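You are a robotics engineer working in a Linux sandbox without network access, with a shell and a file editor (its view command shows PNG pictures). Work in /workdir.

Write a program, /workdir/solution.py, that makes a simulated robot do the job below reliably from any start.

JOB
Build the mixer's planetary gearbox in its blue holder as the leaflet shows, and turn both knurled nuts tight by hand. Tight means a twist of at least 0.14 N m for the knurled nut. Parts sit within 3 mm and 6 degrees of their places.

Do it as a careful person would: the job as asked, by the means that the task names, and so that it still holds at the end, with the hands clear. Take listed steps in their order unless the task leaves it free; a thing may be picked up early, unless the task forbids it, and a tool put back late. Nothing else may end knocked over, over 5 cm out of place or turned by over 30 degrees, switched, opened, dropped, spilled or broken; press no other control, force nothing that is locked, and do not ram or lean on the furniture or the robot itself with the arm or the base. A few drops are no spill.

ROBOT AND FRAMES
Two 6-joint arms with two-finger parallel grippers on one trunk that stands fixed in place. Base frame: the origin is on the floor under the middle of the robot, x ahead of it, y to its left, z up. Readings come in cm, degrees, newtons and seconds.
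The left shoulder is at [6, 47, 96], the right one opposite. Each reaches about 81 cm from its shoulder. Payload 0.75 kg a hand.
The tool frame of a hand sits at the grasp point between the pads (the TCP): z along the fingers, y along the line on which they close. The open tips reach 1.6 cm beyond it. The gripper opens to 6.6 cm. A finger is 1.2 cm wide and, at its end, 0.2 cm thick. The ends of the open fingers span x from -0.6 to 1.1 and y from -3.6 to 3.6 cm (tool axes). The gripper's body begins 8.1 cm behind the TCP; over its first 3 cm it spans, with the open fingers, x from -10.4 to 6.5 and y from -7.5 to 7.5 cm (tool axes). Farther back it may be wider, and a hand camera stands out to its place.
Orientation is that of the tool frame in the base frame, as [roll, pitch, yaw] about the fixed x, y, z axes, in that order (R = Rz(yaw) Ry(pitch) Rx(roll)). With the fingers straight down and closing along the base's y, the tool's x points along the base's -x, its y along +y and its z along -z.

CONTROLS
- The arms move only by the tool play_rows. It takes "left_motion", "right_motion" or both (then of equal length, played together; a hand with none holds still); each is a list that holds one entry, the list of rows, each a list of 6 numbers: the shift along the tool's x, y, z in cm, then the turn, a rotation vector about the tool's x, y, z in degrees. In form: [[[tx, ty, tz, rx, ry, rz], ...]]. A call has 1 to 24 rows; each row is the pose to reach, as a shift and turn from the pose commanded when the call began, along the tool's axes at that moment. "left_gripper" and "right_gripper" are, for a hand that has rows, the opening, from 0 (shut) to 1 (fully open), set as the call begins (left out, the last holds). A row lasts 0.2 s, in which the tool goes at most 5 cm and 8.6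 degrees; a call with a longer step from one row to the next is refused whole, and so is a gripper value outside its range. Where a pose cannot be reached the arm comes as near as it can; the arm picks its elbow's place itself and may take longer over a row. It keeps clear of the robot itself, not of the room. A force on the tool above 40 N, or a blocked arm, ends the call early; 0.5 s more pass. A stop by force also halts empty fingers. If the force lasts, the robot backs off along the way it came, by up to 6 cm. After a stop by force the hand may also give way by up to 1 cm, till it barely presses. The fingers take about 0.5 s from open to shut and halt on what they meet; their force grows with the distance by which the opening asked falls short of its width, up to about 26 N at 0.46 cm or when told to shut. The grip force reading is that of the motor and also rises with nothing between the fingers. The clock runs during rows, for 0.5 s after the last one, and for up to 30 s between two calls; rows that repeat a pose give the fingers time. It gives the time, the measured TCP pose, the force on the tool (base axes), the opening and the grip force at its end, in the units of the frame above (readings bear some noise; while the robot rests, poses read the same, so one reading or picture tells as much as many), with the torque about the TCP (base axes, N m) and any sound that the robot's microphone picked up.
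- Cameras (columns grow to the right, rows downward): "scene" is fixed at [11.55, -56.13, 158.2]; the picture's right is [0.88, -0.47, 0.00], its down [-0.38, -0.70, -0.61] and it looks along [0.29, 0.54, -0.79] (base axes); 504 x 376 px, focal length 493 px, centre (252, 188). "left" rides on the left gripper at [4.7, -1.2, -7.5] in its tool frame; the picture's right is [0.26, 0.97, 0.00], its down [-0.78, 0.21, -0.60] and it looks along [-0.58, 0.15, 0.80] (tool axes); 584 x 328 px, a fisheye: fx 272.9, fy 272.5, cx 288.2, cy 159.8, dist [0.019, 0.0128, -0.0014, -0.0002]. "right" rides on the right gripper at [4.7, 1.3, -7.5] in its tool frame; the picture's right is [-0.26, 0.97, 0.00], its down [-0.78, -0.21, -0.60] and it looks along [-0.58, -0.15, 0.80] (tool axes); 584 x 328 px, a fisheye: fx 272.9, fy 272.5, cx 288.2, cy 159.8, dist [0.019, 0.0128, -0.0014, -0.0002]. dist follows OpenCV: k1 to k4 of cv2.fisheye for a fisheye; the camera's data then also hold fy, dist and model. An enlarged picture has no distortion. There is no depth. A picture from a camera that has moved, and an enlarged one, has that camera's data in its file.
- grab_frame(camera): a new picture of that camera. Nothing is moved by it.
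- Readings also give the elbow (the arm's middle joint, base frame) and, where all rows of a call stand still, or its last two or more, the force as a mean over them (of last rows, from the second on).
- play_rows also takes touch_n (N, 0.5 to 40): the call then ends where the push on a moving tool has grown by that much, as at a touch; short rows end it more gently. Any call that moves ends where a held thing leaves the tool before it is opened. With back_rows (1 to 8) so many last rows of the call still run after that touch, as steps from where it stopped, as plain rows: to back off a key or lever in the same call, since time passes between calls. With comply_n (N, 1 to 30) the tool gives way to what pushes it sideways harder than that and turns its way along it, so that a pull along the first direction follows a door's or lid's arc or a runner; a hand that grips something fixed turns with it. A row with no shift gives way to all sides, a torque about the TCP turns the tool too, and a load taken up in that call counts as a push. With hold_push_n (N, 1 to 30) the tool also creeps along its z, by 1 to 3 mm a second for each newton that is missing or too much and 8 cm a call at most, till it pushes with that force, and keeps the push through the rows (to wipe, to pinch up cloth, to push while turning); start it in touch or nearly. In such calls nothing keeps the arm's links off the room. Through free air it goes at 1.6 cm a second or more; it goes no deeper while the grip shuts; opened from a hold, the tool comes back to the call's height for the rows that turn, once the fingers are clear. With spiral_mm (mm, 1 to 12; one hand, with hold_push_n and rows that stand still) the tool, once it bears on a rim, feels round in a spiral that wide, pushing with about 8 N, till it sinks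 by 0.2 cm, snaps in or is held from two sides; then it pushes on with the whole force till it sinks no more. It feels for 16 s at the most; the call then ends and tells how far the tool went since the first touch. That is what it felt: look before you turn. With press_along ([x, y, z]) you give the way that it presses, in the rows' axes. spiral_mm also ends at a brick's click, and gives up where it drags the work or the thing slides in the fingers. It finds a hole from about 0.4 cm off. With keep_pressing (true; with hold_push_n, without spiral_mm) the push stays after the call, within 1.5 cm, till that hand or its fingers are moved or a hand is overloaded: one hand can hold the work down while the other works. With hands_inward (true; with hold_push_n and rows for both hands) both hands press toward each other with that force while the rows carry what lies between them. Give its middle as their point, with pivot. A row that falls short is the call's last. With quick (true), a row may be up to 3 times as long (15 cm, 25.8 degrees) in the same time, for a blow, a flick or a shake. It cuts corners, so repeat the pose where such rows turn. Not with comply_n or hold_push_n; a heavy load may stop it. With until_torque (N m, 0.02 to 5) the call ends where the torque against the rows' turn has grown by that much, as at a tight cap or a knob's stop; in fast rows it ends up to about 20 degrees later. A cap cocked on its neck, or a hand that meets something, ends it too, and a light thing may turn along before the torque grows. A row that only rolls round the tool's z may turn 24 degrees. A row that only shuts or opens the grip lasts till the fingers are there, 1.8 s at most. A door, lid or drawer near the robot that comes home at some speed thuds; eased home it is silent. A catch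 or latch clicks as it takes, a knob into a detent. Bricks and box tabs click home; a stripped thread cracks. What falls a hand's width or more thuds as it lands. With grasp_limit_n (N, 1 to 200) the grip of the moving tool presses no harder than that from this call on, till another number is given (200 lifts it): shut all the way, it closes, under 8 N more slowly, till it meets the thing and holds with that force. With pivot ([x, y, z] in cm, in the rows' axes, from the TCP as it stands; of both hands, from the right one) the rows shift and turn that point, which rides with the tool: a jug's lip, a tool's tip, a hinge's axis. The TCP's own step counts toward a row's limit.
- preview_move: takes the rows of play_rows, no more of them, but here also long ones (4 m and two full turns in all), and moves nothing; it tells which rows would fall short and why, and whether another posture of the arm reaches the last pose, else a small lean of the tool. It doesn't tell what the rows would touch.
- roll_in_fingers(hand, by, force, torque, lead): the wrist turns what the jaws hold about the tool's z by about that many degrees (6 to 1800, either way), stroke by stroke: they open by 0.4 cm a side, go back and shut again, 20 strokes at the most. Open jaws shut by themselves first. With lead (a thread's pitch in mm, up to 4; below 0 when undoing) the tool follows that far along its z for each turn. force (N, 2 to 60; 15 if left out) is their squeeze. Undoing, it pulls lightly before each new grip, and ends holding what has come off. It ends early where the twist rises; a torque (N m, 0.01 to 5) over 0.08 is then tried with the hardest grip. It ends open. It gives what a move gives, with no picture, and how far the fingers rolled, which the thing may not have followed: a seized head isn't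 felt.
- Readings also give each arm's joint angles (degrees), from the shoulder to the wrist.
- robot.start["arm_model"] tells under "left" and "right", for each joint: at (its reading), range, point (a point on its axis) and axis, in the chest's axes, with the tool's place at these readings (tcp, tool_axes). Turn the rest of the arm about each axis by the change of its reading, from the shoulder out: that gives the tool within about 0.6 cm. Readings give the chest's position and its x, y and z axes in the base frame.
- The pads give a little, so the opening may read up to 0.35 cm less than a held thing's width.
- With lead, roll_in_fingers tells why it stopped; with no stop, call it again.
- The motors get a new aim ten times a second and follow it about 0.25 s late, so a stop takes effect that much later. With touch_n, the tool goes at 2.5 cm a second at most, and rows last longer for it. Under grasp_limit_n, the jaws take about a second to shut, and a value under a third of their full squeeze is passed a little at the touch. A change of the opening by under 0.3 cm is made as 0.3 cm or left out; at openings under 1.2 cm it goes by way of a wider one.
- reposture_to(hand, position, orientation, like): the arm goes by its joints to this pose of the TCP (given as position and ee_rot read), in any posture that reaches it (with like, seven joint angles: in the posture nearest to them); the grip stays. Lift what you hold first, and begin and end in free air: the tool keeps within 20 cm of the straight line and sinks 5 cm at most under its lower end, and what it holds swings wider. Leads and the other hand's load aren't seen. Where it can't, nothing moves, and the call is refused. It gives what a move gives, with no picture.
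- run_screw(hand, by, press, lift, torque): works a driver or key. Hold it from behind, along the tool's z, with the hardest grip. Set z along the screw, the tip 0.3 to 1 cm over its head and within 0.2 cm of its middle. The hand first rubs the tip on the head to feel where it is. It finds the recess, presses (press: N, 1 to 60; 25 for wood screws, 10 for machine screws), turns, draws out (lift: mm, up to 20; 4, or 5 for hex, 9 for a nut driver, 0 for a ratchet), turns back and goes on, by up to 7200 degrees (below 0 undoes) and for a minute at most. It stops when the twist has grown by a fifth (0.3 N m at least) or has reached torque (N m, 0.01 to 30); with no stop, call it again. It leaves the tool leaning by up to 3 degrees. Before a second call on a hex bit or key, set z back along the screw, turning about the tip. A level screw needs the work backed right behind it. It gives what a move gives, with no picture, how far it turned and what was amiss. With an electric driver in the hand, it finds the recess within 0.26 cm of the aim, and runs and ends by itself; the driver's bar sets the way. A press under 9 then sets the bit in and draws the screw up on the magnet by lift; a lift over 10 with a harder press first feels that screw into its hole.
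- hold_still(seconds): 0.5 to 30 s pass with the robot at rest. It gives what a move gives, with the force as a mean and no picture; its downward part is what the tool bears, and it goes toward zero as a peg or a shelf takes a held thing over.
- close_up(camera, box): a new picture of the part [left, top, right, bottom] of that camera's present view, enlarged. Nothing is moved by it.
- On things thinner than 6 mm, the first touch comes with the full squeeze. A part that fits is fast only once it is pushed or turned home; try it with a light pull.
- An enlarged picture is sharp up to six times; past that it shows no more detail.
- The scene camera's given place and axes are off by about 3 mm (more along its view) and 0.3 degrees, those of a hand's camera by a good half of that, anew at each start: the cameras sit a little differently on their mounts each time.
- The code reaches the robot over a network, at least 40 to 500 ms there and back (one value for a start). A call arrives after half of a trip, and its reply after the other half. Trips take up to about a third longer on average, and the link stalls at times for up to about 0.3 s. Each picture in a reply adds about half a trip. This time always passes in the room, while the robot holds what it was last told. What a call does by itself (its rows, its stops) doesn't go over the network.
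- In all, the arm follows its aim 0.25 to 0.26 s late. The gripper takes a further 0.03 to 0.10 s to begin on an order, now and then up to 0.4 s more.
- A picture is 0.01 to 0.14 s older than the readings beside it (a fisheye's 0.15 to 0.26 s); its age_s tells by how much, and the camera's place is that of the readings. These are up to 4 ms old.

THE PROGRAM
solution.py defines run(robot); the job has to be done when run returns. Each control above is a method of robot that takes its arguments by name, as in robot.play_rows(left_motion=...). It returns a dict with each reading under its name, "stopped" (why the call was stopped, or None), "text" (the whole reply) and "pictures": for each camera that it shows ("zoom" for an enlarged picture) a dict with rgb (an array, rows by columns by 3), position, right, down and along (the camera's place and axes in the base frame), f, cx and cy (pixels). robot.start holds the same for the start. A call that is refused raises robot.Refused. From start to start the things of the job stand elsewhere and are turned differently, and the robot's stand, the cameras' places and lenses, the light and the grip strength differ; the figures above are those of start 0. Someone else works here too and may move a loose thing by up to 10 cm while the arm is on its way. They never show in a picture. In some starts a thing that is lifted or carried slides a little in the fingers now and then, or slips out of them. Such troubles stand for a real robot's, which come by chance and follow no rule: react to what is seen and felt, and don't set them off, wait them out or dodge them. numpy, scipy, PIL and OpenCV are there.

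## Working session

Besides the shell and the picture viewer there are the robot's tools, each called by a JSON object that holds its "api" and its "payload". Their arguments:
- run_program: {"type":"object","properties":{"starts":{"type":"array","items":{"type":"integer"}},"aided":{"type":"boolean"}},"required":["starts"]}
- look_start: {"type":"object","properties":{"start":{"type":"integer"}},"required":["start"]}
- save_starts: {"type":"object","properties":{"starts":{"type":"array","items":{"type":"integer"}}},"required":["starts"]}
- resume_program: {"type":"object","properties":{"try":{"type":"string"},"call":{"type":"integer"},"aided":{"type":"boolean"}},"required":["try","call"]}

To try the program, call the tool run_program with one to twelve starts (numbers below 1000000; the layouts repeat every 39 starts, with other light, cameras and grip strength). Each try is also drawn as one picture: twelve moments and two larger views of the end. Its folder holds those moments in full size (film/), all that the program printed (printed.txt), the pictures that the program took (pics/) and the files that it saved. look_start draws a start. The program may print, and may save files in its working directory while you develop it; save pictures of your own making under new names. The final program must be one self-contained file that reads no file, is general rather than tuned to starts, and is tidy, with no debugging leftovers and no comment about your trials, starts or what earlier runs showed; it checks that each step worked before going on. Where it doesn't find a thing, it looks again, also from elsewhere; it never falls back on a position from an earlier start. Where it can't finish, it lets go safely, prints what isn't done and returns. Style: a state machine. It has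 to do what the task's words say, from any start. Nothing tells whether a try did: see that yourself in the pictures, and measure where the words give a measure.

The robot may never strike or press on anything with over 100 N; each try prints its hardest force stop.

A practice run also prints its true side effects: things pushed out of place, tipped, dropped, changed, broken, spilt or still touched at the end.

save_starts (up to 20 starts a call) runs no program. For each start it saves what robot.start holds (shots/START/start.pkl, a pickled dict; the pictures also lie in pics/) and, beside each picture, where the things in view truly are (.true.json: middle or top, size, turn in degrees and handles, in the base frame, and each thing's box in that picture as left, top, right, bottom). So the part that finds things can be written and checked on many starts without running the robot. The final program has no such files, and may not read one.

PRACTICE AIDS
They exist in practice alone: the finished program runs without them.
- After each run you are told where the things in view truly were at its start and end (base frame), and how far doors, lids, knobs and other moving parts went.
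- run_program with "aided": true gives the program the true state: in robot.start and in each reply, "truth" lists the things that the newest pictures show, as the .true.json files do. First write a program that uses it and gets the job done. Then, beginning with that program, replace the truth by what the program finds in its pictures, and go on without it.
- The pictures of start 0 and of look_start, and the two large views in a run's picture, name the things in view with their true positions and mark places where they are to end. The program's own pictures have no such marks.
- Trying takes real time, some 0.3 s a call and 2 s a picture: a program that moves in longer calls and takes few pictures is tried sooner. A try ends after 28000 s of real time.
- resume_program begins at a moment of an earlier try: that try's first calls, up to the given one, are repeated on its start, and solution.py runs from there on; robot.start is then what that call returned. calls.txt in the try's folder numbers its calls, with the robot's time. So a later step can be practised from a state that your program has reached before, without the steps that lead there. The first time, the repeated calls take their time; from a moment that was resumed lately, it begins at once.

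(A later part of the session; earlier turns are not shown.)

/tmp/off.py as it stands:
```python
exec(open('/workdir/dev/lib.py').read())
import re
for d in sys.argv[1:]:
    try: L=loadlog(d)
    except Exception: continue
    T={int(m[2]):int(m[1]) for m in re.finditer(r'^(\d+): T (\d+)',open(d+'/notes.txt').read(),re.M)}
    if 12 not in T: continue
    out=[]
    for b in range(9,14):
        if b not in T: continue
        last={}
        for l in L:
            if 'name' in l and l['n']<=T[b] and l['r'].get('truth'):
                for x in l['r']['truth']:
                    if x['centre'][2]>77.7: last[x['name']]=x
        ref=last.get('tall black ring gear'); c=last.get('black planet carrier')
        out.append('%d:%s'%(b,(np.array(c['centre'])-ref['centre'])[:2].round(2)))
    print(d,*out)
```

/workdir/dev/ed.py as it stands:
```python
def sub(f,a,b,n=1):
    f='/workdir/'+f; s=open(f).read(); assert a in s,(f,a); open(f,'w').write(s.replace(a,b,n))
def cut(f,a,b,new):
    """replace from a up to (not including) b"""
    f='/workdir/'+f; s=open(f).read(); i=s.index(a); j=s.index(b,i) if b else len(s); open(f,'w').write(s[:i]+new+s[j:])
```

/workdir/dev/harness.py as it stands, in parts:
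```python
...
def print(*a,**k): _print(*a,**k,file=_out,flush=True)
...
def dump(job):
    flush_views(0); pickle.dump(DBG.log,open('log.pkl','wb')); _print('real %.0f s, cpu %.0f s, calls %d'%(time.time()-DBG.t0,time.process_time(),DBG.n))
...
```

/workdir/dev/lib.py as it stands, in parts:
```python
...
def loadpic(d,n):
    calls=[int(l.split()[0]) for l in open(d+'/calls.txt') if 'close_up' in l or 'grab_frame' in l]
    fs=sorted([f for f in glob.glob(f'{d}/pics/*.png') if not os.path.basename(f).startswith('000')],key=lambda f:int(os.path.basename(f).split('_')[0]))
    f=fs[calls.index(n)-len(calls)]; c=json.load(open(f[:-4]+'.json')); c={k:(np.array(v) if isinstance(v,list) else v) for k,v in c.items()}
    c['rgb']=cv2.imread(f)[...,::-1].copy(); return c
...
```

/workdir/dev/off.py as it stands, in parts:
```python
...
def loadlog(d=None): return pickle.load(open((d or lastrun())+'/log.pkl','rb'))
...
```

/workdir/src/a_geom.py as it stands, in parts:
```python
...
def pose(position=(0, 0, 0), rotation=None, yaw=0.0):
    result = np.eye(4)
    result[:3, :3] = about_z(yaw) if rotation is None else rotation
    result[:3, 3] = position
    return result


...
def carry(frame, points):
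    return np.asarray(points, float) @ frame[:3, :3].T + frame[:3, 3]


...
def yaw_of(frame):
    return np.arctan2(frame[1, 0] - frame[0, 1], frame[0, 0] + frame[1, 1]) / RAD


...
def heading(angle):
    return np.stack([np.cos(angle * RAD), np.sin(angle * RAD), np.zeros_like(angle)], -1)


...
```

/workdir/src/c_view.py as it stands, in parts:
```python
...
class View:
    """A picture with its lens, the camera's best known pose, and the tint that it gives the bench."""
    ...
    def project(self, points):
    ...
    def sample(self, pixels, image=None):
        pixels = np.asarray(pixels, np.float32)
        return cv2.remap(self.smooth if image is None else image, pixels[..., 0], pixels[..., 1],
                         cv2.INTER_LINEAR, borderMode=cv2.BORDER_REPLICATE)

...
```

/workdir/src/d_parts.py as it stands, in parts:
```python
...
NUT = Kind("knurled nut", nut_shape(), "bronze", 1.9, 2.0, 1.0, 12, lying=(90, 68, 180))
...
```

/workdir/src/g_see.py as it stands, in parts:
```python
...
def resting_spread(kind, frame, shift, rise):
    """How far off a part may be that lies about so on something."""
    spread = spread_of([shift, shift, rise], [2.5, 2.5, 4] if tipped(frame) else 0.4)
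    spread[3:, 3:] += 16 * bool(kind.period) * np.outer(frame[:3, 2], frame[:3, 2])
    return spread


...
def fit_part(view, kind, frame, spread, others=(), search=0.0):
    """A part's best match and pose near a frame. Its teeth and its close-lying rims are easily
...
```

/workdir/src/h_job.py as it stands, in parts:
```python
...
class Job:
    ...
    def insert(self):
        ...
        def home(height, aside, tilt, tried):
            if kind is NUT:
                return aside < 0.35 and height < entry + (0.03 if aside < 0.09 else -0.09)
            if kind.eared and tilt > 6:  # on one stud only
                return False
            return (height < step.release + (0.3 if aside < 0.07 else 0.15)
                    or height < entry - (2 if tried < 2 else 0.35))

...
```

View /workdir/v/b.png

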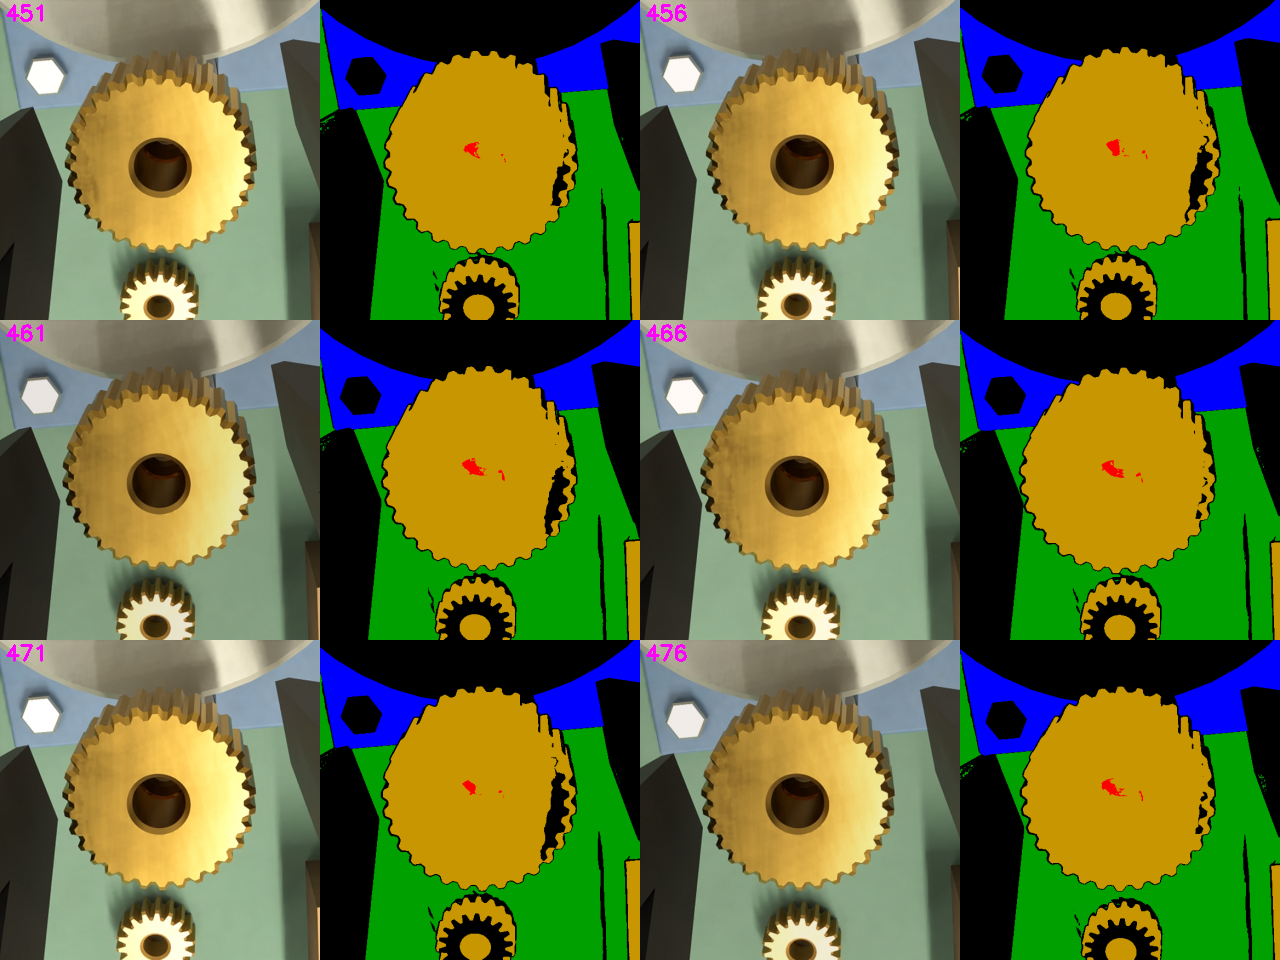

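View /workdir/v/a.png

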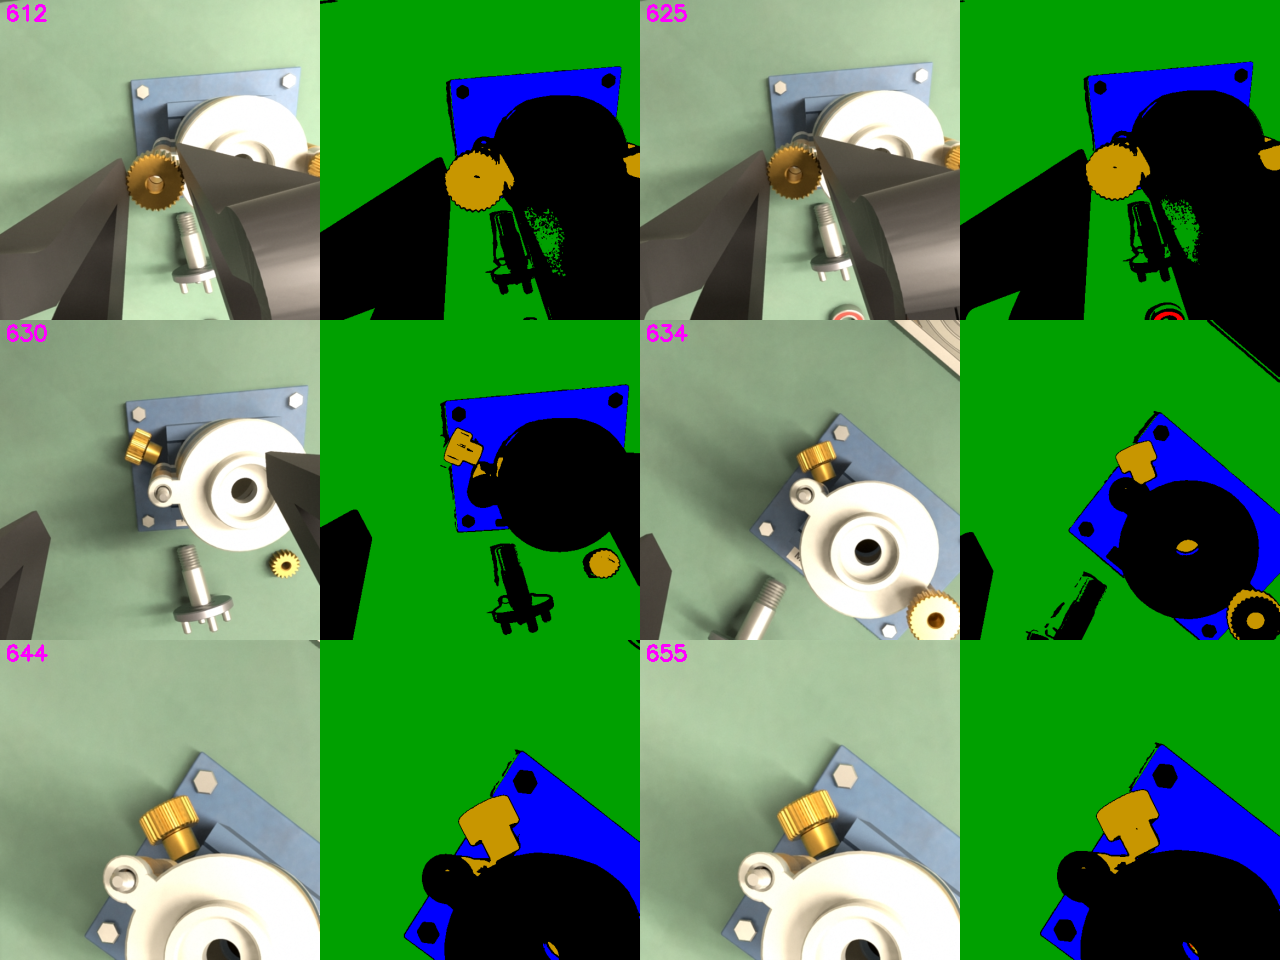

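```bash
cd /workdir; cat > /tmp/nr.py <<'E'
import glob,re,numpy as np
for d in sorted(glob.glob('runs/04[2-9]*')+glob.glob('runs/05*')):
    try: N=open(d+'/notes.txt',errors='ignore').read().split('\n')
    except: continue
    cur=None
    for i,l in enumerate(N):
        if ': == ' in l: cur=l if 'knurled nut' in l and 'ASIDE' not in l else None
        if cur and ': down ' in l:
            rest=[x for x in N[i+1:i+16] if 'head pan' not in x]
            seen=next((x for x in rest if ': seen' in x),'')
            nxt=next((x for x in N[i+1:i+60] if ': placed' in x or ': down' in x),'')
            m=re.findall(r'-?\d+\.\d*',seen.split('seen')[-1])
            if not m: continue
            m=list(map(float,m)); t=l.split()
            print(d[5:],cur.split()[4:6],'n',len(t)-4,' '.join(t[-5:-2]),'| aside %.2f tilt %.1f h %.2f'%(np.hypot(*m[:2]),np.hypot(*m[3:5]),m[-1]),'|','AGAIN' if 'down' in nxt else nxt.split('placed')[-1][:26],'THUD'*any('thud' in x for x in rest))
E
python3 /tmp/nr.py | tr -d "[]',"
```

```text
042_start39 right -15 n 17 -0.14/0.06/7 -0.14/0.09/10 -0.17/0.04/6 | aside 0.09 tilt 3.0 h -0.17 |  0.62 -0.03  0.07  0.09 - 
042_start39 right -30 n 12 -0.12/0.23/4 -0.12/0.23/3 -0.12/0.23/1 | aside 0.18 tilt 1.1 h -0.19 | AGAIN 
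042_start39 right -30 n 17 -0.09/0.23/4 -0.08/0.23/3 -0.08/0.23/2 | aside 0.24 tilt 0.3 h -0.16 | AGAIN 
042_start39 right -30 n 13 0.01/0.13/3 -0.00/0.13/4 -0.00/0.13/2 | aside 0.18 tilt 1.7 h -0.00 | AGAIN THUD
042_start39 right -30 n 14 0.01/0.09/3 0.01/0.08/4 0.02/0.10/4 | aside 0.13 tilt 1.1 h 0.01 |  0.32 -0.25 -0.16 -0.02 - THUD
042_start41 right -10 n 5 0.25/0.05/1 -0.13/0.05/0 -0.30/0.09/-0 | aside 0.11 tilt 1.3 h -0.16 | AGAIN 
042_start41 right -10 n 11 -0.05/0.07/5 -0.05/0.06/4 -0.05/0.06/5 | aside 0.12 tilt 1.2 h -0.09 | AGAIN 
042_start41 right -10 n 11 -0.12/0.15/1 -0.12/0.15/1 -0.21/0.19/-1 | aside 0.03 tilt 0.8 h -0.23 |  0.60 -0.02  0.04  0.03   
042_start41 right -25 n 28 -0.11/0.18/3 -0.13/0.18/3 -0.13/0.18/6 | aside 0.10 tilt 1.5 h -0.14 | AGAIN 
042_start41 right -25 n 18 0.02/0.17/3 0.02/0.18/3 0.02/0.18/4 | aside 0.11 tilt 0.9 h -0.04 | AGAIN 
042_start41 right -25 n 20 0.00/0.09/1 -0.01/0.08/3 -0.01/0.08/4 | aside 0.02 tilt 1.9 h -0.02 |  0.54 -0.03 -0.01 -0.01   
042_start43 right -20 n 8 -0.11/0.17/3 -0.11/0.18/2 -0.18/0.09/1 | aside 0.06 tilt 0.4 h -0.13 |  0.65 -0.08 -0.09 -0.07   
042_start43 left -30 n 11 -0.03/0.12/8 -0.02/0.13/5 -0.02/0.13/4 | aside 0.06 tilt 0.9 h -0.08 |  0.69  0.01  0.03 -0.07 - 
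042_start47 right -20 n 10 -0.14/0.14/5 -0.15/0.19/5 -0.15/0.15/4 | aside 0.10 tilt 0.8 h -0.14 | AGAIN 
042_start47 right -20 n 9 -0.01/0.04/2 -0.03/0.10/4 -0.16/0.05/1 | aside 0.03 tilt 0.6 h -0.15 |  0.55 -0.    0.04  0.11   
042_start47 right -30 n 13 -0.07/0.06/4 -0.07/0.06/6 -0.07/0.06/6 | aside 0.04 tilt 1.6 h -0.07 |  0.59  0.05  0.08  0.1  - 
042_start54 left -20 n 8 0.09/0.04/-1 0.07/0.05/0 -0.20/0.02/-0 | aside 0.06 tilt 0.2 h -0.20 |  0.66 -0.05  0.02 -0.06 - 
042_start54 right -40 n 7 -0.06/0.01/-2 -0.09/0.03/2 -0.18/0.03/4 | aside 0.04 tilt 0.9 h -0.21 |  0.62 -0.04  0.03 -0.09   
042_start58 right -10 n 8 -0.13/0.14/-0 -0.16/0.07/2 -0.17/0.06/3 | aside 0.11 tilt 1.2 h -0.11 | AGAIN 
042_start58 right -10 n 9 -0.07/0.01/6 -0.12/0.09/4 -0.13/0.10/4 | aside 0.12 tilt 0.9 h -0.15 | AGAIN 
042_start58 right -10 n 5 0.09/0.08/0 -0.15/0.12/1 -0.16/0.12/3 | aside 0.05 tilt 0.9 h -0.18 |  0.64 -0.03  0.04 -0.16   
042_start58 right -15 n 9 -0.08/0.24/1 -0.08/0.09/1 -0.24/0.05/2 | aside 0.04 tilt 2.4 h -0.16 |  0.61 -0.01  0.08  0.02   
047_start88 right -25 n 7 0.11/0.09/-0 0.10/0.08/2 -0.19/0.17/1 | aside 0.08 tilt 1.1 h -0.25 |  0.59  0.02 -0.07  0.03   
047_start88 right -35 n 31 -0.07/0.10/4 -0.06/0.10/5 -0.10/0.18/6 | aside 0.12 tilt 1.9 h -0.15 |  0.59 -0.02  0.   -0.01   
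047_start89 right -20 n 25 -0.04/0.06/7 -0.04/0.06/6 -0.15/0.09/8 | aside 0.07 tilt 1.7 h -0.34 |  0.54 -0.04 -0.04  0.08   
047_start89 right -30 n 4 0.03/0.22/-0 -0.14/0.05/0 -0.27/0.12/3 | aside 0.02 tilt 0.6 h -0.16 |  0.51  0.07  0.    0.01   
047_start90 right -10 n 9 0.07/0.05/5 -0.10/0.18/4 -0.10/0.18/6 | aside 0.02 tilt 1.5 h -0.14 |  0.65 -0.    0.04  0.   - 
047_start90 left -10 n 7 -0.14/0.12/1 -0.15/0.10/2 -0.19/0.09/11 | aside 0.10 tilt 0.5 h -0.22 |  0.75 -0.09  0.12 -0.04 - 
047_start91 right -40 n 25 -0.09/0.16/2 -0.09/0.16/2 -0.09/0.15/3 | aside 0.04 tilt 1.4 h 0.05 | AGAIN 
047_start91 right -40 n 43 -0.02/0.11/3 -0.05/0.17/5 -0.04/0.19/3 | aside 0.07 tilt 1.3 h -0.14 |  0.71  0.02  0.08  0.07 - 
047_start91 right -25 n 5 0.46/0.21/1 -0.14/0.06/-1 -0.22/0.11/-1 | aside 0.02 tilt 0.5 h -0.16 |  0.59  0.   -0.    0.12   
047_start96 right -30 n 14 -0.12/0.25/2 -0.12/0.25/3 -0.11/0.23/2 | aside 0.04 tilt 1.4 h -0.25 |  0.58 -0.07 -0.06 -0.04   
047_start96 right 40 n 5 -0.05/0.18/0 -0.12/0.08/-2 -0.28/0.11/0 | aside 0.11 tilt 1.5 h -0.35 |  0.65  0.15  0.1  -0.2  - 
048_start117 right -15 n 10 -0.15/0.03/3 -0.15/0.04/3 -0.17/0.07/4 | aside 0.06 tilt 0.8 h -0.18 |  0.63  0.    0.01  0.06 - 
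048_start117 right -30 n 11 -0.15/0.17/4 -0.15/0.26/7 -0.15/0.10/4 | aside 0.10 tilt 0.5 h -0.20 |  0.54 -0.03  0.05  0.05   
048_start172 left -15 n 7 -0.09/0.04/-1 -0.16/0.04/-1 -0.25/0.03/-0 | aside 0.07 tilt 1.1 h -0.20 |  0.67  0.09 -0.03 -0.08   
048_start172 left -30 n 19 -0.07/0.04/5 -0.08/0.04/4 -0.10/0.08/2 | aside 0.08 tilt 0.8 h -0.14 |  0.68 -0.11 -0.01 -0.11 - 
048_start84 right -15 n 5 -0.07/0.10/2 -0.10/0.10/1 -0.20/0.13/2 | aside 0.12 tilt 1.2 h -0.24 |  0.69 -0.   -0.08 -0.09 - 
048_start84 right -10 n 6 -0.07/0.06/0 -0.14/0.12/4 -0.19/0.05/0 | aside 0.04 tilt 0.4 h -0.25 |  0.62 -0.01  0.02 -0.09   
048_start87 right -10 n 11 -0.13/0.16/3 -0.14/0.16/4 -0.23/0.20/4 | aside 0.11 tilt 0.6 h -0.32 |  0.62 -0.01 -0.08 -0.06   
048_start87 right -20 n 10 -0.15/0.11/2 -0.15/0.12/-1 -0.18/0.15/4 | aside 0.06 tilt 0.5 h -0.14 |  0.61  0.02 -0.04 -0.   - 
048_start93 left -20 n 5 0.25/0.08/2 0.07/0.05/1 -0.23/0.09/3 | aside 0.09 tilt 0.5 h -0.19 |  0.64 -0.07  0.05 -0.02 - 
048_start93 right -40 n 3 0.66/0.22/0 0.00/0.13/0 -0.17/0.13/1 | aside 0.04 tilt 1.8 h -0.14 |  0.61 -0.03  0.07 -0.11 - 
051_start118 right -15 n 12 -0.11/0.06/1 -0.11/0.08/2 -0.21/0.15/2 | aside 0.04 tilt 2.5 h -0.19 |  0.55  0.05 -0.    0.16   
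051_start118 right -55 n 10 -0.15/0.12/3 -0.15/0.12/4 -0.15/0.12/5 | aside 0.06 tilt 0.1 h -0.30 |  0.76  0.03 -0.04 -0.17 - 
051_start119 right -25 n 5 0.25/0.04/-2 0.23/0.17/-0 -0.16/0.19/3 | aside 0.12 tilt 2.3 h -0.13 |  0.57 -0.07  0.02 -0.03 - 
051_start119 right -55 n 7 -0.12/0.12/2 -0.13/0.12/2 -0.20/0.10/2 | aside 0.01 tilt 0.4 h -0.14 |  0.80  0.06  0.   -0.12   
051_start120 left -35 n 9 -0.11/0.07/0 -0.12/0.06/2 -0.16/0.06/2 | aside 0.05 tilt 0.9 h -0.19 |  0.72  0.07  0.02  0.06 - 
051_start120 left -45 n 3 0.40/0.06/0 0.23/0.04/-1 -0.25/0.15/-2 | aside 0.08 tilt 0.6 h -0.13 |  0.67  0.01  0.03 -0.05 - 
051_start121 right -20 n 8 -0.10/0.01/6 -0.10/0.01/6 -0.10/0.02/5 | aside 0.07 tilt 1.5 h -0.07 |  0.64 -0.08  0.05  0.12 - 
051_start121 right -55 n 4 -0.02/0.18/-0 -0.12/0.16/0 -0.21/0.13/2 | aside 0.06 tilt 2.2 h -0.18 |  0.72 -0.01  0.02 -0.07 - 
051_start122 right -10 n 5 0.24/0.20/0 0.08/0.15/0 -0.20/0.22/-2 | aside 0.03 tilt 0.7 h -0.22 |  0.59  0.04 -0.01  0.06   
051_start122 left -45 n 3 0.53/0.04/0 -0.02/0.16/-0 -0.23/0.13/0 | aside 0.07 tilt 0.6 h -0.28 |  0.74 -0.02  0.04 -0.09 - 
051_start129 right -10 n 7 -0.15/0.09/1 -0.15/0.09/3 -0.16/0.11/7 | aside 0.09 tilt 1.0 h -0.21 |  0.64 -0.09  0.02  0.04   
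051_start129 left -10 n 11 -0.15/0.05/5 -0.15/0.06/4 -0.16/0.06/5 | aside 0.07 tilt 1.0 h -0.24 |  0.68  0.04  0.06 -0.1  - 
051_start46 right -20 n 7 -0.08/0.14/0 -0.09/0.13/0 -0.17/0.14/0 | aside 0.07 tilt 0.3 h -0.25 |  0.55  0.01 -0.1  -0.01   
051_start46 right -55 n 5 0.53/0.04/2 -0.12/0.20/0 -0.17/0.21/2 | aside 0.10 tilt 0.4 h -0.23 |  0.71  0.05 -0.06 -0.06   
054_start129 right -10 n 7 0.16/0.09/1 -0.05/0.07/-1 -0.17/0.06/-0 | aside 0.10 tilt 1.9 h -0.16 |  0.64 -0.08  0.07  0.13 - 
056_start119 right -25 n 38 -0.08/0.12/4 -0.08/0.13/4 -0.12/0.26/5 | aside 0.08 tilt 2.2 h -0.20 |  0.56 -0.    0.07 -0.02 - 
056_start119 right -10 n 6 0.03/0.04/2 0.03/0.12/3 -0.18/0.02/2 | aside 0.03 tilt 1.0 h -0.18 |  0.65 -0.    0.01  0.02   
056_start122 right -10 n 5 0.24/0.10/1 -0.08/0.15/-1 -0.17/0.10/-0 | aside 0.06 tilt 2.0 h -0.17 |  0.62  0.01  0.03  0.08   
056_start122 right -25 n 7 -0.16/0.03/3 -0.16/0.03/3 -0.16/0.04/2 | aside 0.02 tilt 0.1 h -0.17 |  0.64 -0.05 -0.01 -0.03 - 
056_start129 right -10 n 7 -0.16/0.11/-1 -0.16/0.10/-1 -0.23/0.14/-0 | aside 0.05 tilt 1.3 h -0.28 |  0.63 -0.03  0.03 -0.03 - 
056_start129 left -10 n 9 -0.12/0.06/6 -0.13/0.04/6 -0.14/0.04/6 | aside 0.01 tilt 0.7 h -0.19 |  0.67 -0.02  0.02 -0.05   
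056_start172 left -15 n 5 0.42/0.12/-0 0.30/0.15/2 -0.17/0.08/-2 | aside 0.04 tilt 1.8 h -0.22 |  0.68  0.    0.01 -0.06   
056_start172 left -30 n 5 0.27/0.05/1 0.00/0.13/2 -0.19/0.04/-0 | aside 0.09 tilt 0.1 h -0.19 |  0.71  0.04 -0.02 -0.12 - 
056_start46 right -20 n 4 0.18/0.02/1 0.18/0.06/2 -0.19/0.15/-1 | aside 0.04 tilt 1.1 h -0.19 |  0.74 -0.03 -0.03 -0.07 - 
056_start46 right -60 n 5 -0.05/0.11/-1 -0.14/0.08/-1 -0.25/0.11/-1 | aside 0.07 tilt 0.8 h -0.19 |  0.71  0.02 -0.03 -0.03   
056_start84 right -10 n 10 -0.11/0.03/4 -0.10/0.02/3 -0.10/0.02/5 | aside 0.26 tilt 0.6 h 0.08 | AGAIN 
056_start84 right -10 n 6 -0.08/0.06/-1 -0.11/0.06/2 -0.21/0.04/1 | aside 0.08 tilt 0.6 h -0.26 |  0.57  0.01  0.05  0.04   
056_start84 right -15 n 12 -0.14/0.03/2 -0.15/0.02/3 -0.15/0.03/4 | aside 0.21 tilt 1.5 h -0.10 |  0.30  0.26 -0.   -0.89   THUD
056_start87 right -20 n 7 -0.16/0.17/1 -0.16/0.17/2 -0.16/0.16/3 | aside 0.07 tilt 0.6 h -0.03 |  0.54  0.05 -0.26 -0.09   
056_start87 right -15 n 5 0.09/0.08/0 -0.04/0.08/1 -0.21/0.13/1 | aside 0.08 tilt 0.4 h -0.23 |  0.64 -0.02 -0.05 -0.03   
056_start88 right -20 n 8 -0.12/0.06/3 -0.13/0.07/3 -0.18/0.20/5 | aside 0.03 tilt 1.1 h -0.21 |  0.56 -0.01 -0.02  0.07   
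056_start88 right -35 n 7 -0.06/0.06/1 -0.14/0.04/0 -0.17/0.03/1 | aside 0.05 tilt 1.3 h -0.21 |  0.60  0.02  0.    0.08   
```

```bash
cd /workdir; cp -r src /tmp/src_bak8; python3 - <<'E'
exec(open('dev/ed.py').read())
sub('src/h_job.py',"return aside < 0.35 and height < entry + (0.03 if aside < 0.09 else -0.09)","return height < entry + 0.03 and aside < 0.095 + 0.45 * (entry - height)")
E
cat > /tmp/ph.py <<'E'
exec(open('/workdir/dev/lib.py').read())
from scipy import ndimage as ni
def analyse(d):
    L=loadlog(d); out=[]
    ms=[i for i,l in enumerate(L) if 'total' in l]; res=[]
    for i in ms:
        mk=[l for l in L[:i] if 'mark' in l][-1]
        n=[l for l in L[:i] if l.get('name')=='close_up'][-1]['n']
        lv=[l for l in L if l.get('view')==n][-1]; v=View(loadpic(d,n),lv['frame'],lv['meta']['bench'])
        # nut's frame guess: last NUT fit before
        f=[l for l in L[:i] if 'fit' in l and [b[0] for b in l['bodies']]==['NUT'] and l['match']>.45][-1]
        T=f['motion']@f['bodies'][0][1]; T=pose([*T[:2,3],83.25])
        m,F=fit_part(v,NUT,T,resting_spread(NUT,T,.2,.15),(),.5)
        a=np.arange(0,360,.5); r=np.arange(.36,.86,.01)
        G=pose(F[:3,3]); P=carry(G,(heading(a)[:,None]*r[None,:,None]+[0,0,1.9]).reshape(-1,3))
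        S=v.sample(v.project(P).reshape(len(a),len(r),2),v.rgb.astype(np.float32))
        c=[l for l in L if l.get('n')==mk['at'] and 'name' in l][0]['r']
        res.append(dict(n=n,label=mk['mark'],m=m,yaw=yaw_of(F),S=S,y=F[1,3],at=mk['at'],c=c,tool=mk['tool'],miss=mk['miss']))
    return res
if __name__=='__main__':
    from multiprocessing import Pool
    ds=sorted(glob.glob('runs/056*'))
    with Pool(8) as p: R=p.map(analyse,ds)
    pickle.dump(dict(zip(ds,R)),open('/tmp/ph.pkl','wb'))
E
time python3 /tmp/ph.py; python3 - <<'E'
import pickle,numpy as np,cv2
from scipy import ndimage as ni
R=pickle.load(open('/tmp/ph.pkl','rb'))
for d,r in R.items(): print(d[9:],' '.join('%.1f'%(-x['yaw']%12)+('?' if x['m']<.5 else '') for x in r))
r=R['runs/056_start129'][:14]
ims=[]
for x in r:
    g=np.log(x['S'][...,2]+10.); g=ni.gaussian_filter(g,(2,1),mode='wrap')-ni.gaussian_filter(g,(16,8),mode=['wrap','nearest'])
    ims.append(np.clip(128+g.T*3000,0,255).astype(np.uint8)); ims.append(np.zeros((3,720),np.uint8))
cv2.imwrite('/workdir/v/a.png',np.vstack(ims))
E
```

```text
start119 7.1 0.3 6.2 11.7 4.8 10.7 2.2 3.5 4.3 5.3 6.6 7.8 10.3 0.6 9.0 2.6 9.0 2.2 8.0 3.6 4.5 5.4 6.3 7.6 8.7 10.0 11.8 1.4
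start122 0.3 6.0 12.0 5.3 10.6 1.2 4.2 5.3 6.1 7.4 8.7 9.7 11.6 1.2 11.8 5.6 10.4 3.4 7.7 2.2 3.8 5.0 5.8 6.8 8.0 9.0 11.0 0.9
start129 5.3 11.0 4.8 10.3 3.3 0.7 9.2 10.6 11.1 0.4 1.3 2.3 3.6 5.3 3.8 8.5 2.9 8.4 7.4 4.7 5.7 6.6 7.4 8.8 9.9 10.9 0.3 1.7
start172 4.1 8.8 2.6 7.8 12.0 3.3 5.7 6.4 7.3 8.6 9.8 11.2 1.2 3.3 1.6 6.8 0.3 5.9 1.8 11.1 0.5 1.0 1.8 2.6 3.6 4.9
start46 9.8 2.8 8.0 11.3 2.6 3.2 4.0 4.5 5.2 6.3 7.2 8.0 9.5 11.9 5.2 10.3 0.9 6.5 10.2 10.9 11.5 0.5 1.2 2.8 3.7 4.6 5.9 7.5
start84 8.5 1.3 7.2 1.6 3.0 11.6 0.8 1.4 2.4 2.5 3.9 4.9 6.4 8.1
start87 11.8 5.1 10.9 4.3 8.7 11.6 4.2 5.2 6.1 7.1 8.6 9.3 11.6 1.3 5.8 11.6 6.0 11.0 5.4 1.1 2.0 2.8 3.7 4.2 5.2 6.2 7.8 9.4
start88 0.4 5.8 10.8 11.7 5.1 6.0 6.6 7.7 8.4 9.2 10.2 11.1 0.5 1.6 9.0 1.8 7.0 0.6 11.7 8.0 6.1 7.0 7.9 9.5 11.2 0.6 0.5 5.0
real	0m14.188s
user	0m26.586s
sys	0m0.729s
```

View /workdir/v/a.png

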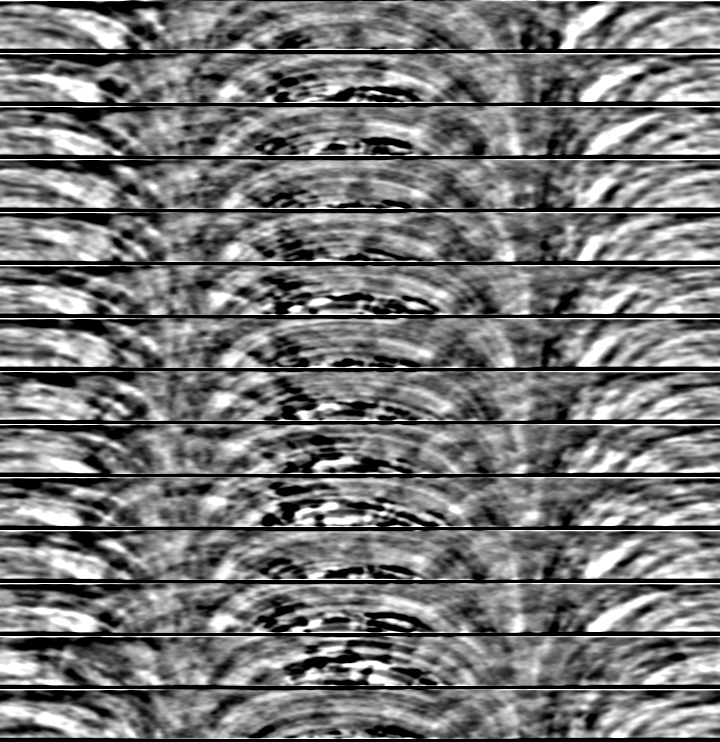

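```bash
cd /workdir; cat dev/n3.py | tail -12; grep -al "until_torque" runs/0[23]*/calls.txt; for d in $(grep -al "until_torque" runs/0[23]*/calls.txt | xargs -n1 dirname); do echo "## $d"; grep -a "stroke\|truth\|limit\|!!\|tight\|\[" $d/notes.txt | grep -av "gearbox\|turned\|cover" | cut -c1-210 | tail -42; done | head -120
```

```text
            truth(); arm.grip(3.3); sweep(y,first,1.)
            stops+=s is not None and y>first-40
            if stops>1: break
        checkpoint(job)
        sweep(first,140,1.); job.sight_gearbox(seat[:3,3]+UP); note('heading',base+140)
        for limit in (.15,.2,.3,5):
            arm.settle(tool(140),within=.2,under=.2); arm.grip(0); t0=arm.torque[2]
            s=sweep(140,115,.3,until_torque=limit); y=now(); note('tight',limit,arm.opening,'at',y,arm.miss(tool(y),PINCH)[:3],'T',t0,arm.torque[2],s)
            truth(); arm.grip(3.3); sweep(y,140,.6); truth()
        arm.slide(shifted(arm.tool,UP*5),.3); truth()
    except Exception: traceback.print_exc()
    finally: dump(job)dirname: missing operand
Try 'dirname --help' for more information.
```

```bash
cd /workdir; grep -al "tight 0\.\|tight 5" runs/*/notes.txt runs/*/printed.txt 2>/dev/null | head; ls runs | head -60 | tr '\n' ' '; for f in $(grep -al "tight 0\.15\|tight 5" runs/0[123]*/notes.txt runs/0[123]*/printed.txt 2>/dev/null); do echo "## $f"; grep -a "stroke\|truth\|tight\|!!" $f | cut -c1-230 | tail -36; done
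```

```text
runs/031_start1/notes.txt
runs/038_start1/notes.txt
runs/040_start14/notes.txt
runs/040_start3/notes.txt
runs/040_start5/notes.txt
runs/042_start39/notes.txt
runs/042_start41/notes.txt
runs/042_start43/notes.txt
runs/042_start47/notes.txt
runs/042_start54/notes.txt
002_start1 003_start0 004_start0 005_start1 006_start1 007_start1 008_start1 009_start1 010_start1 011_start1 012_start1 013_start1 014_start1 015_start1 015_start40 015_start79 016_start1 017_start1 017_start40 018_start1 018_start2 019_start1 019_start2 019_start3 019_start4 020_start1 020_start2 021_start1 021_start2 022_start1 022_start2 022_start3 023_start1 023_start16 023_start2 023_start7 024_start1 024_start16 024_start2 025_start0 025_start14 025_start15 025_start19 025_start3 025_start5 025_start7 025_start8 026_start0 026_start1 026_start14 026_start2 026_start3 026_start5 026_start7 026_start8 027_start1 028_start1 029_start1 030_start1 031_start1 ## runs/031_start1/notes.txt
1124: stroke 0 [ 0.06  0.1  -0.04] 1.89 at 65.12 [-0.17 -0.07 -0.06] T -0.07 0.10 None
     truth [45.2, -1.1, 84.2] [83.3, 85.2] yaw -116.0 tilt 0 {}
1130: stroke 1 [-0.02  0.1  -0.11] 1.85 at 65.08 [-0.08 -0.   -0.14] T -0.09 0.16 None
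     truth [45.2, -1.1, 84.2] [83.2, 85.1] yaw 124.0 tilt 0 {}
1136: stroke 2 [ 0.03  0.07 -0.08] 1.85 at 66.23 [-0.22 -0.08 -0.13] T -0.05 0.22 None
     truth [45.2, -1.1, 84.2] [83.2, 85.1] yaw 55.0 tilt 0 {}
1142: stroke 3 [ 0.04  0.14 -0.12] 1.85 at 65.93 [-0.19 -0.01 -0.11] T 0.02 0.23 None
     truth [45.3, -1.1, 84.2] [83.2, 85.1] yaw 53.0 tilt 0 {}
1148: stroke 4 [-0.    0.07 -0.05] 1.85 at 65.77 [-0.22 -0.11 -0.09] T -0.10 0.18 None
     truth [45.3, -1.1, 84.2] [83.2, 85.1] yaw 51.0 tilt 0 {}
1154: stroke 5 [0.1  0.09 0.02] 1.85 at 65.80 [-0.25 -0.26 -0.04] T -0.11 0.21 None
     truth [45.2, -1.1, 84.2] [83.2, 85.1] yaw 50.0 tilt 0 {}
1160: stroke 6 [-0.05  0.02 -0.  ] 1.85 at 65.42 [-0.19 -0.06 -0.02] T -0.05 0.18 None
     truth [45.2, -1.1, 84.2] [83.2, 85.1] yaw 48.0 tilt 0 {}
1166: stroke 7 [0.08 0.05 0.03] 1.85 at 65.98 [-0.3  -0.3  -0.03] T -0.18 0.23 None
     truth [45.2, -1.1, 84.2] [83.2, 85.1] yaw 46.0 tilt 0 {}
1172: !! play_rows ['stopped in row 4 (left hand): the torque grew by the amount asked; the commanded pose is now the measured one']
1172: stroke 8 [0.04 0.04 0.04] 1.89 at 183.60 [0.16 0.02 0.05] T -0.11 -0.10 stopped in row 4 (left hand): the torque grew by the amount asked; the commanded pose is now the measured one
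     truth [45.1, -1.1, 84.2] [83.2, 85.1] yaw 48.0 tilt 0 {}
1180: tight 0.15 1.85 at 116.14 [-0.17 -0.2  -0.1 ] T 0.07 0.18 None
     truth [45.2, -1.1, 84.2] [83.2, 85.1] yaw 46.0 tilt 0 {}
     truth [45.2, -1.1, 84.2] [83.2, 85.1] yaw 46.0 tilt 0 {}
1187: tight 0.20 1.85 at 116.15 [-0.16 -0.17 -0.09] T 0.00 0.13 None
     truth [45.2, -1.1, 84.2] [83.2, 85.1] yaw 45.0 tilt 0 {}
     truth [45.2, -1.1, 84.2] [83.2, 85.1] yaw 45.0 tilt 0 {}
1193: tight 0.30 1.85 at 116.09 [-0.16 -0.18  0.01] T -0.12 0.09 None
     truth [45.2, -1.1, 84.2] [83.2, 85.1] yaw 44.0 tilt 0 {}
     truth [45.2, -1.1, 84.2] [83.2, 85.1] yaw 44.0 tilt 0 {}
1200: tight 5 1.85 at 115.88 [-0.21 -0.08 -0.04] T 0.00 0.13 None
     truth [45.3, -1.2, 84.2] [83.2, 85.1] yaw 44.0 tilt 0 {}
     truth [45.2, -1.2, 84.2] [83.2, 85.1] yaw 44.0 tilt 0 {}
     truth [45.2, -1.2, 84.2] [83.2, 85.1] yaw 44.0 tilt 0 {}
```

```bash
cd /workdir; cat > /tmp/ph2.py <<'E'
exec(open('/workdir/dev/lib.py').read())
d='runs/054_start129'; L=loadlog(d)
C=[l for l in L if 'name' in l]
calls=[int(l.split()[0]) for l in open(d+'/calls.txt') if 'close_up' in l or 'grab_frame' in l]
def one(i):
    n=C[i]['n']; lv=[l for l in L if l.get('view')==n][-1]; k=[j for j,l in enumerate(L) if l is lv][0]
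    v=View(loadpic(d,n),lv['frame'],lv['meta']['bench'])
    f=[l for l in L[:k] if 'fit' in l and [b[0] for b in l['bodies']]==['NUT'] and l['match']>.45][-1]
    T=f['motion']@f['bodies'][0][1]; T=pose([*T[:2,3],83.25])
    m,F=fit_part(v,NUT,T,resting_spread(NUT,T,.2,.15),(),.5)
    return n,m,-yaw_of(F)%12
idx=[i for i in range(2,len(C)-1) if all(C[j]['name']=='close_up' for j in (i-2,i-1,i)) and C[i+1]['name']!='close_up']
from multiprocessing import Pool
with Pool(8) as p: R=dict((n,(m,y)) for n,m,y in p.map(one,idx))
last=None; line=''
for i,c in enumerate(C):
    a=c['args']
    if a.get('right_gripper')==0 and c['n']>1100: line+=' g%d'%a.get('grasp_limit_n',0)
    if c['n'] in R and c['n']>1100:
        m,y=R[c['n']]; print(c['n'],line,'m %.2f'%m,'inc %.1f'%((y-last)%12) if last is not None else '',end=' | '); last=y; line=''
E
python3 /tmp/ph2.py; grep -an "RES\|strokes" runs/054_start129/notes.txt | cut -c1-50
```

```text
1112  m 0.70  | 1137  g200 g200 g200 m 0.80 inc 7.8 | 1146  g5 m 0.81 inc 12.0 | 1153  g5 m 0.81 inc 11.9 | 1160  g5 m 0.81 inc 3.3 | 1167  g5 m 0.81 inc 4.0 | 1174  g5 m 0.80 inc 5.9 | 1188  g200 m 0.80 inc 6.5 | 1197  g10 m 0.83 inc 5.7 | 1204  g10 m 0.82 inc 4.9 | 1211  g10 m 0.80 inc 4.3 | 1218  g10 m 0.81 inc 9.3 | 1225  g10 m 0.81 inc 10.1 | 1240  g200 m 0.81 inc 6.3 | 1249  g15 m 0.82 inc 3.8 | 1256  g15 m 0.76 inc 8.9 | 1264  g15 m 0.80 inc 1.5 | 1272  g15 m 0.80 inc 1.1 | 1280  g15 m 0.79 inc 0.8 | 1294  g200 m 0.82 inc 0.9 | 1304  g200 m 0.80 inc 5.7 | 1311  g200 m 0.80 inc 11.5 | 1318  g200 m 0.80 inc 7.7 | 1325  g200 m 0.82 inc 0.9 | 1332  g200 m 0.81 inc 0.6 | 1339  g200 m 0.81 inc 0.5 | 1359  g200 g200 m 0.80 inc 11.7 | 1383  g200 g200 g200 g200 m 0.81 inc 11.1 | 1394  g200 g200 m 0.82 inc 1.2 | 1417  g200 g200 m 0.82 inc 11.5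 | 1441  g200 g200 g200 g200 m 0.81 inc 10.3 | 1452  g200 g200 m 0.80 inc 1.2 | 1473  g200 g200 m 0.82 inc 0.3 | 1497  g200 g200 g200 g200 m 0.81 inc 9.7 | 1508  g200 g200 m 0.81 inc 1.1 | 1528  g200 g200 m 0.81 inc 11.9 | 1551  g200 g200 g200 g200 m 0.80 inc 10.4 | 1562  g200 g200 m 0.81 inc 1.2 | 1583  g200 g200 m 0.82 inc 0.9 | 1605  g200 g200 g200 g200 m 0.80 inc 11.5 | 1616  g200 g200 m 0.81 inc 1.8 | 1635  g200 g200 m 0.80 inc 1.2 | 1658  g200 g200 g200 g200 m 0.80 inc 2.3 | 1672  g200 g200 m 0.78 inc 3.7 | 1692  g200 g200 m 0.80 inc 4.0 | 1714  g200 g200 g200 g200 m 0.80 inc 8.4 | 1725  g200 g200 m 0.80 inc 2.1 | 1743  g200 g200 m 0.82 inc 11.4 | 1769  g200 g200 g200 g200 m 0.81 inc 10.7 | 1785  g200 g200 m 0.81 inc 1.3 | 1812  g200 g200 m 0.82 inc 0.7 | 1836  g200 g200 g200 g200 m 0.83 inc 11.2 | 1848  g200 g200 m 0.83 inc 1.2 | 1872  g200 g200 m 0.84 inc 5.4 | 1899  g200 g200 g200 g200 m 0.83 inc 7.3 | 1910  g200 g200 m 0.84 inc 1.0 | 1990  g200 g200 g200 m 0.82 inc 3.6 | 2028  g200 g200 g200 g200 m 0.82 inc 7.2 | 22:934: strokes right 15 110 120
79:1082: strokes right -5 280 30
89:RES plain trouble the arm is far from its place
93:RES force 5 right -5 280 F 5.3 op 1.91 from nan
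97:RES force 10 right -5 280 F 7.6 op 1.91 from na
101:RES force 15 right -5 280 F 12.7 op 1.91 from 
105:RES plain right -5 280 F 33.1 op 1.85 from nan
109:RES dx -0.4 right -5 280 F 32.3 op 1.82 from n
113:RES dx 0.4 right -5 280 F 33.2 op 1.85 from na
117:RES depth 0.10 right -5 280 F 32.9 op 1.85 fro
121:RES depth 0.70 right -5 280 F 32.9 op 1.85 fro
125:RES slow right -5 280 F 33.0 op 1.85 from nan 
129:RES err (0.2, 0) right -5 280 F 33.0 op 1.85 f
133:RES err (-0.2, 0) right -5 280 F 32.8 op 1.85 
137:RES err (0, 0.2) right -5 280 F 32.7 op 1.85 f
141:RES err (0, -0.2) right -5 280 F 32.8 op 1.85 
145:RES lean right -25 280 F 33.1 op 1.85 from nan
150:RES lean trouble out of reach
151:RES lean trouble out of reach
155:RES plain right -5 280 F 33.1 op 1.85 from nan
```

```bash
cd /workdir; cat > /tmp/tw2.py <<'E'
import pickle,numpy as np
from scipy.spatial.transform import Rotation as R
np.set_printoptions(precision=3,suppress=True,linewidth=200)
S=pickle.load(open('/tmp/tw.pkl','rb'))
X=[];Y=[];K=[]
for k,s in enumerate(S):
    r=s['rows']; idle=r[r[:,1]==0]; g=r[r[:,1]>0]; sg=1 if s['arm']=='right' else -1
    g=g[-max(3,len(g)-6):] if len(g)>8 else g[-3:]
    f=g[:,7:10]-idle[:,7:10].mean(0)
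    for a,b in zip(g,f): X.append([a[5],*b,(a[4]-idle[:,4].mean())*sg,1]); Y.append(a[2]-idle[:,2].mean()); K.append(k)
    print(s['d'],s['arm'][0],s['lean'],'F%.0f'%g[:,5].mean(),'tw %.2f'%(g[:,2].mean()-idle[:,2].mean()),'dlead %.2f'%(sg*(g[:,4].mean()-idle[:,4].mean())),'df',f.mean(0).round(1),'sd',f.std(0).round(1))
X=np.array(X);Y=np.array(Y)
for cols in ([0],[0,2],[0,1,2,3],[0,1,2,3,5],[4],[4,5]):
    c=np.linalg.lstsq(X[:,cols],Y,rcond=None)[0]; print(cols,c*100,'rms %.3f'%(Y-X[:,cols]@c).std())
E
python3 /tmp/tw2.py
```

```text
047_start88 r -20 F33 tw 0.15 dlead 1.06 df [-0.9  0.3  0.8] sd [1.6 0.6 0.4]
047_start88 l 30 F33 tw 0.04 dlead 0.77 df [ 3.2 -1.4 -2. ] sd [0.3 0.6 0.3]
047_start89 r -15 F31 tw 0.12 dlead 1.15 df [6.5 1.6 1.5] sd [1.5 0.6 0.6]
047_start89 l -15 F31 tw 0.16 dlead 1.08 df [-3.8  3.  -0.1] sd [4.3 4.6 0.4]
047_start90 r -5 F33 tw 0.26 dlead 1.55 df [-7.3 -3.   3.7] sd [2.6 1.1 0.9]
047_start90 l -5 F33 tw 0.20 dlead 1.14 df [-3.2  4.6 -1.4] sd [3.  3.3 1.3]
047_start91 l -25 F33 tw 0.11 dlead 1.16 df [ 0.7 -0.2 -0.7] sd [0.3 0.2 0.7]
047_start91 r -25 F33 tw 0.23 dlead 1.26 df [-2.9 -0.4 -0.4] sd [1.  1.3 1.4]
047_start96 l -20 F33 tw 0.12 dlead 0.29 df [ 1.5  0.1 -0.2] sd [0.2 0.7 0.1]
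047_start96 l -5 F33 tw 0.22 dlead 1.37 df [-1.   0.3 -0.1] sd [0.5 0.7 0.3]
048_start117 r -15 F33 tw 0.17 dlead 1.43 df [6.4 2.4 2. ] sd [1.2 0.3 0.1]
048_start117 r -30 F33 tw 0.17 dlead 0.85 df [2.5 0.5 2. ] sd [0.7 0.4 0.9]
048_start172 l -10 F29 tw 0.07 dlead 0.70 df [-2.7  4.9 -1.2] sd [0.4 0.  0.4]
048_start172 l 0 F29 tw 0.20 dlead 1.41 df [-1.2  2.1 -0.7] sd [0.3 1.5 0.6]
048_start84 r -10 F25 tw 0.17 dlead 1.27 df [-1.3  0.8  0.1] sd [2.2 0.7 1.3]
048_start84 r 0 F25 tw 0.09 dlead 0.63 df [ 2.1  3.6 -0.1] sd [2.3 2.8 1.1]
048_start87 r -5 F31 tw 0.08 dlead 0.71 df [-0.1  0.   1.7] sd [3.4 1.3 1.3]
048_start87 l -5 F31 tw 0.16 dlead 0.96 df [-1.8  1.9 -0.8] sd [2.2 2.5 0.8]
048_start93 l -15 F33 tw 0.22 dlead 1.39 df [-3.5  3.1 -1. ] sd [0.7 0.3 0.1]
048_start93 l -10 F33 tw 0.20 dlead 1.24 df [ 2.9 -2.1 -2.4] sd [2.5 2.6 2. ]
051_start118 r 15 F31 tw 0.15 dlead 0.78 df [ 0.1 -0.7 -0.6] sd [4.3 1.  0.7]
051_start118 r 0 F31 tw 0.23 dlead 1.41 df [6.9 2.9 0.6] sd [2.3 1.5 1.6]
051_start119 l -5 F27 tw 0.14 dlead 0.93 df [-2.5  2.7 -0.6] sd [0.7 0.6 0.7]
051_start119 r -10 F27 tw 0.18 dlead 1.13 df [0.1 0.3 0.4] sd [0.9 0.5 0.1]
051_start120 l -10 F33 tw 0.11 dlead 0.55 df [ 1.2 -1.9 -0.5] sd [1.5 2.4 0.6]
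051_start120 l 0 F33 tw 0.16 dlead 0.88 df [-2.1 -9.4 -2. ] sd [0.9 3.8 1.2]
051_start121 l -10 F32 tw 0.23 dlead 1.38 df [-2.6  2.6 -0.8] sd [2.3 3.  1. ]
051_start121 l 0 F32 tw 0.27 dlead 1.17 df [ 0.1 -0.5 -1.5] sd [1.  3.6 0.5]
051_start122 r -5 F26 tw 0.08 dlead 0.60 df [-3.7 -1.3  1.7] sd [4.7 1.3 1.3]
051_start122 l -5 F26 tw 0.13 dlead 0.69 df [ 1.3 -1.  -1.7] sd [3.2 3.7 1.1]
051_start129 r -10 F33 tw 0.11 dlead 0.50 df [0.1 0.1 0. ] sd [2.1 0.8 0.7]
051_start129 l -5 F33 tw 0.23 dlead 1.17 df [ 1.9 -2.3 -0.1] sd [2.1 3.  0.5]
051_start46 r -15 F21 tw 0.11 dlead 0.60 df [-7.2 -2.3  0.8] sd [5.3 1.1 1. ]
051_start46 l -15 F21 tw 0.13 dlead 0.77 df [-0.6  1.2 -1.1] sd [1.3 1.9 0.9]
[0] [0.446] rms 0.060
[0, 2] [0.446 0.078] rms 0.060
[0, 1, 2, 3] [ 0.446 -0.266  0.101 -0.892] rms 0.058
[0, 1, 2, 3, 5] [ 0.553 -0.282  0.123 -0.915 -3.162] rms 0.058
[4] [15.122] rms 0.042
[4, 5] [12.609  2.528] rms 0.041
```

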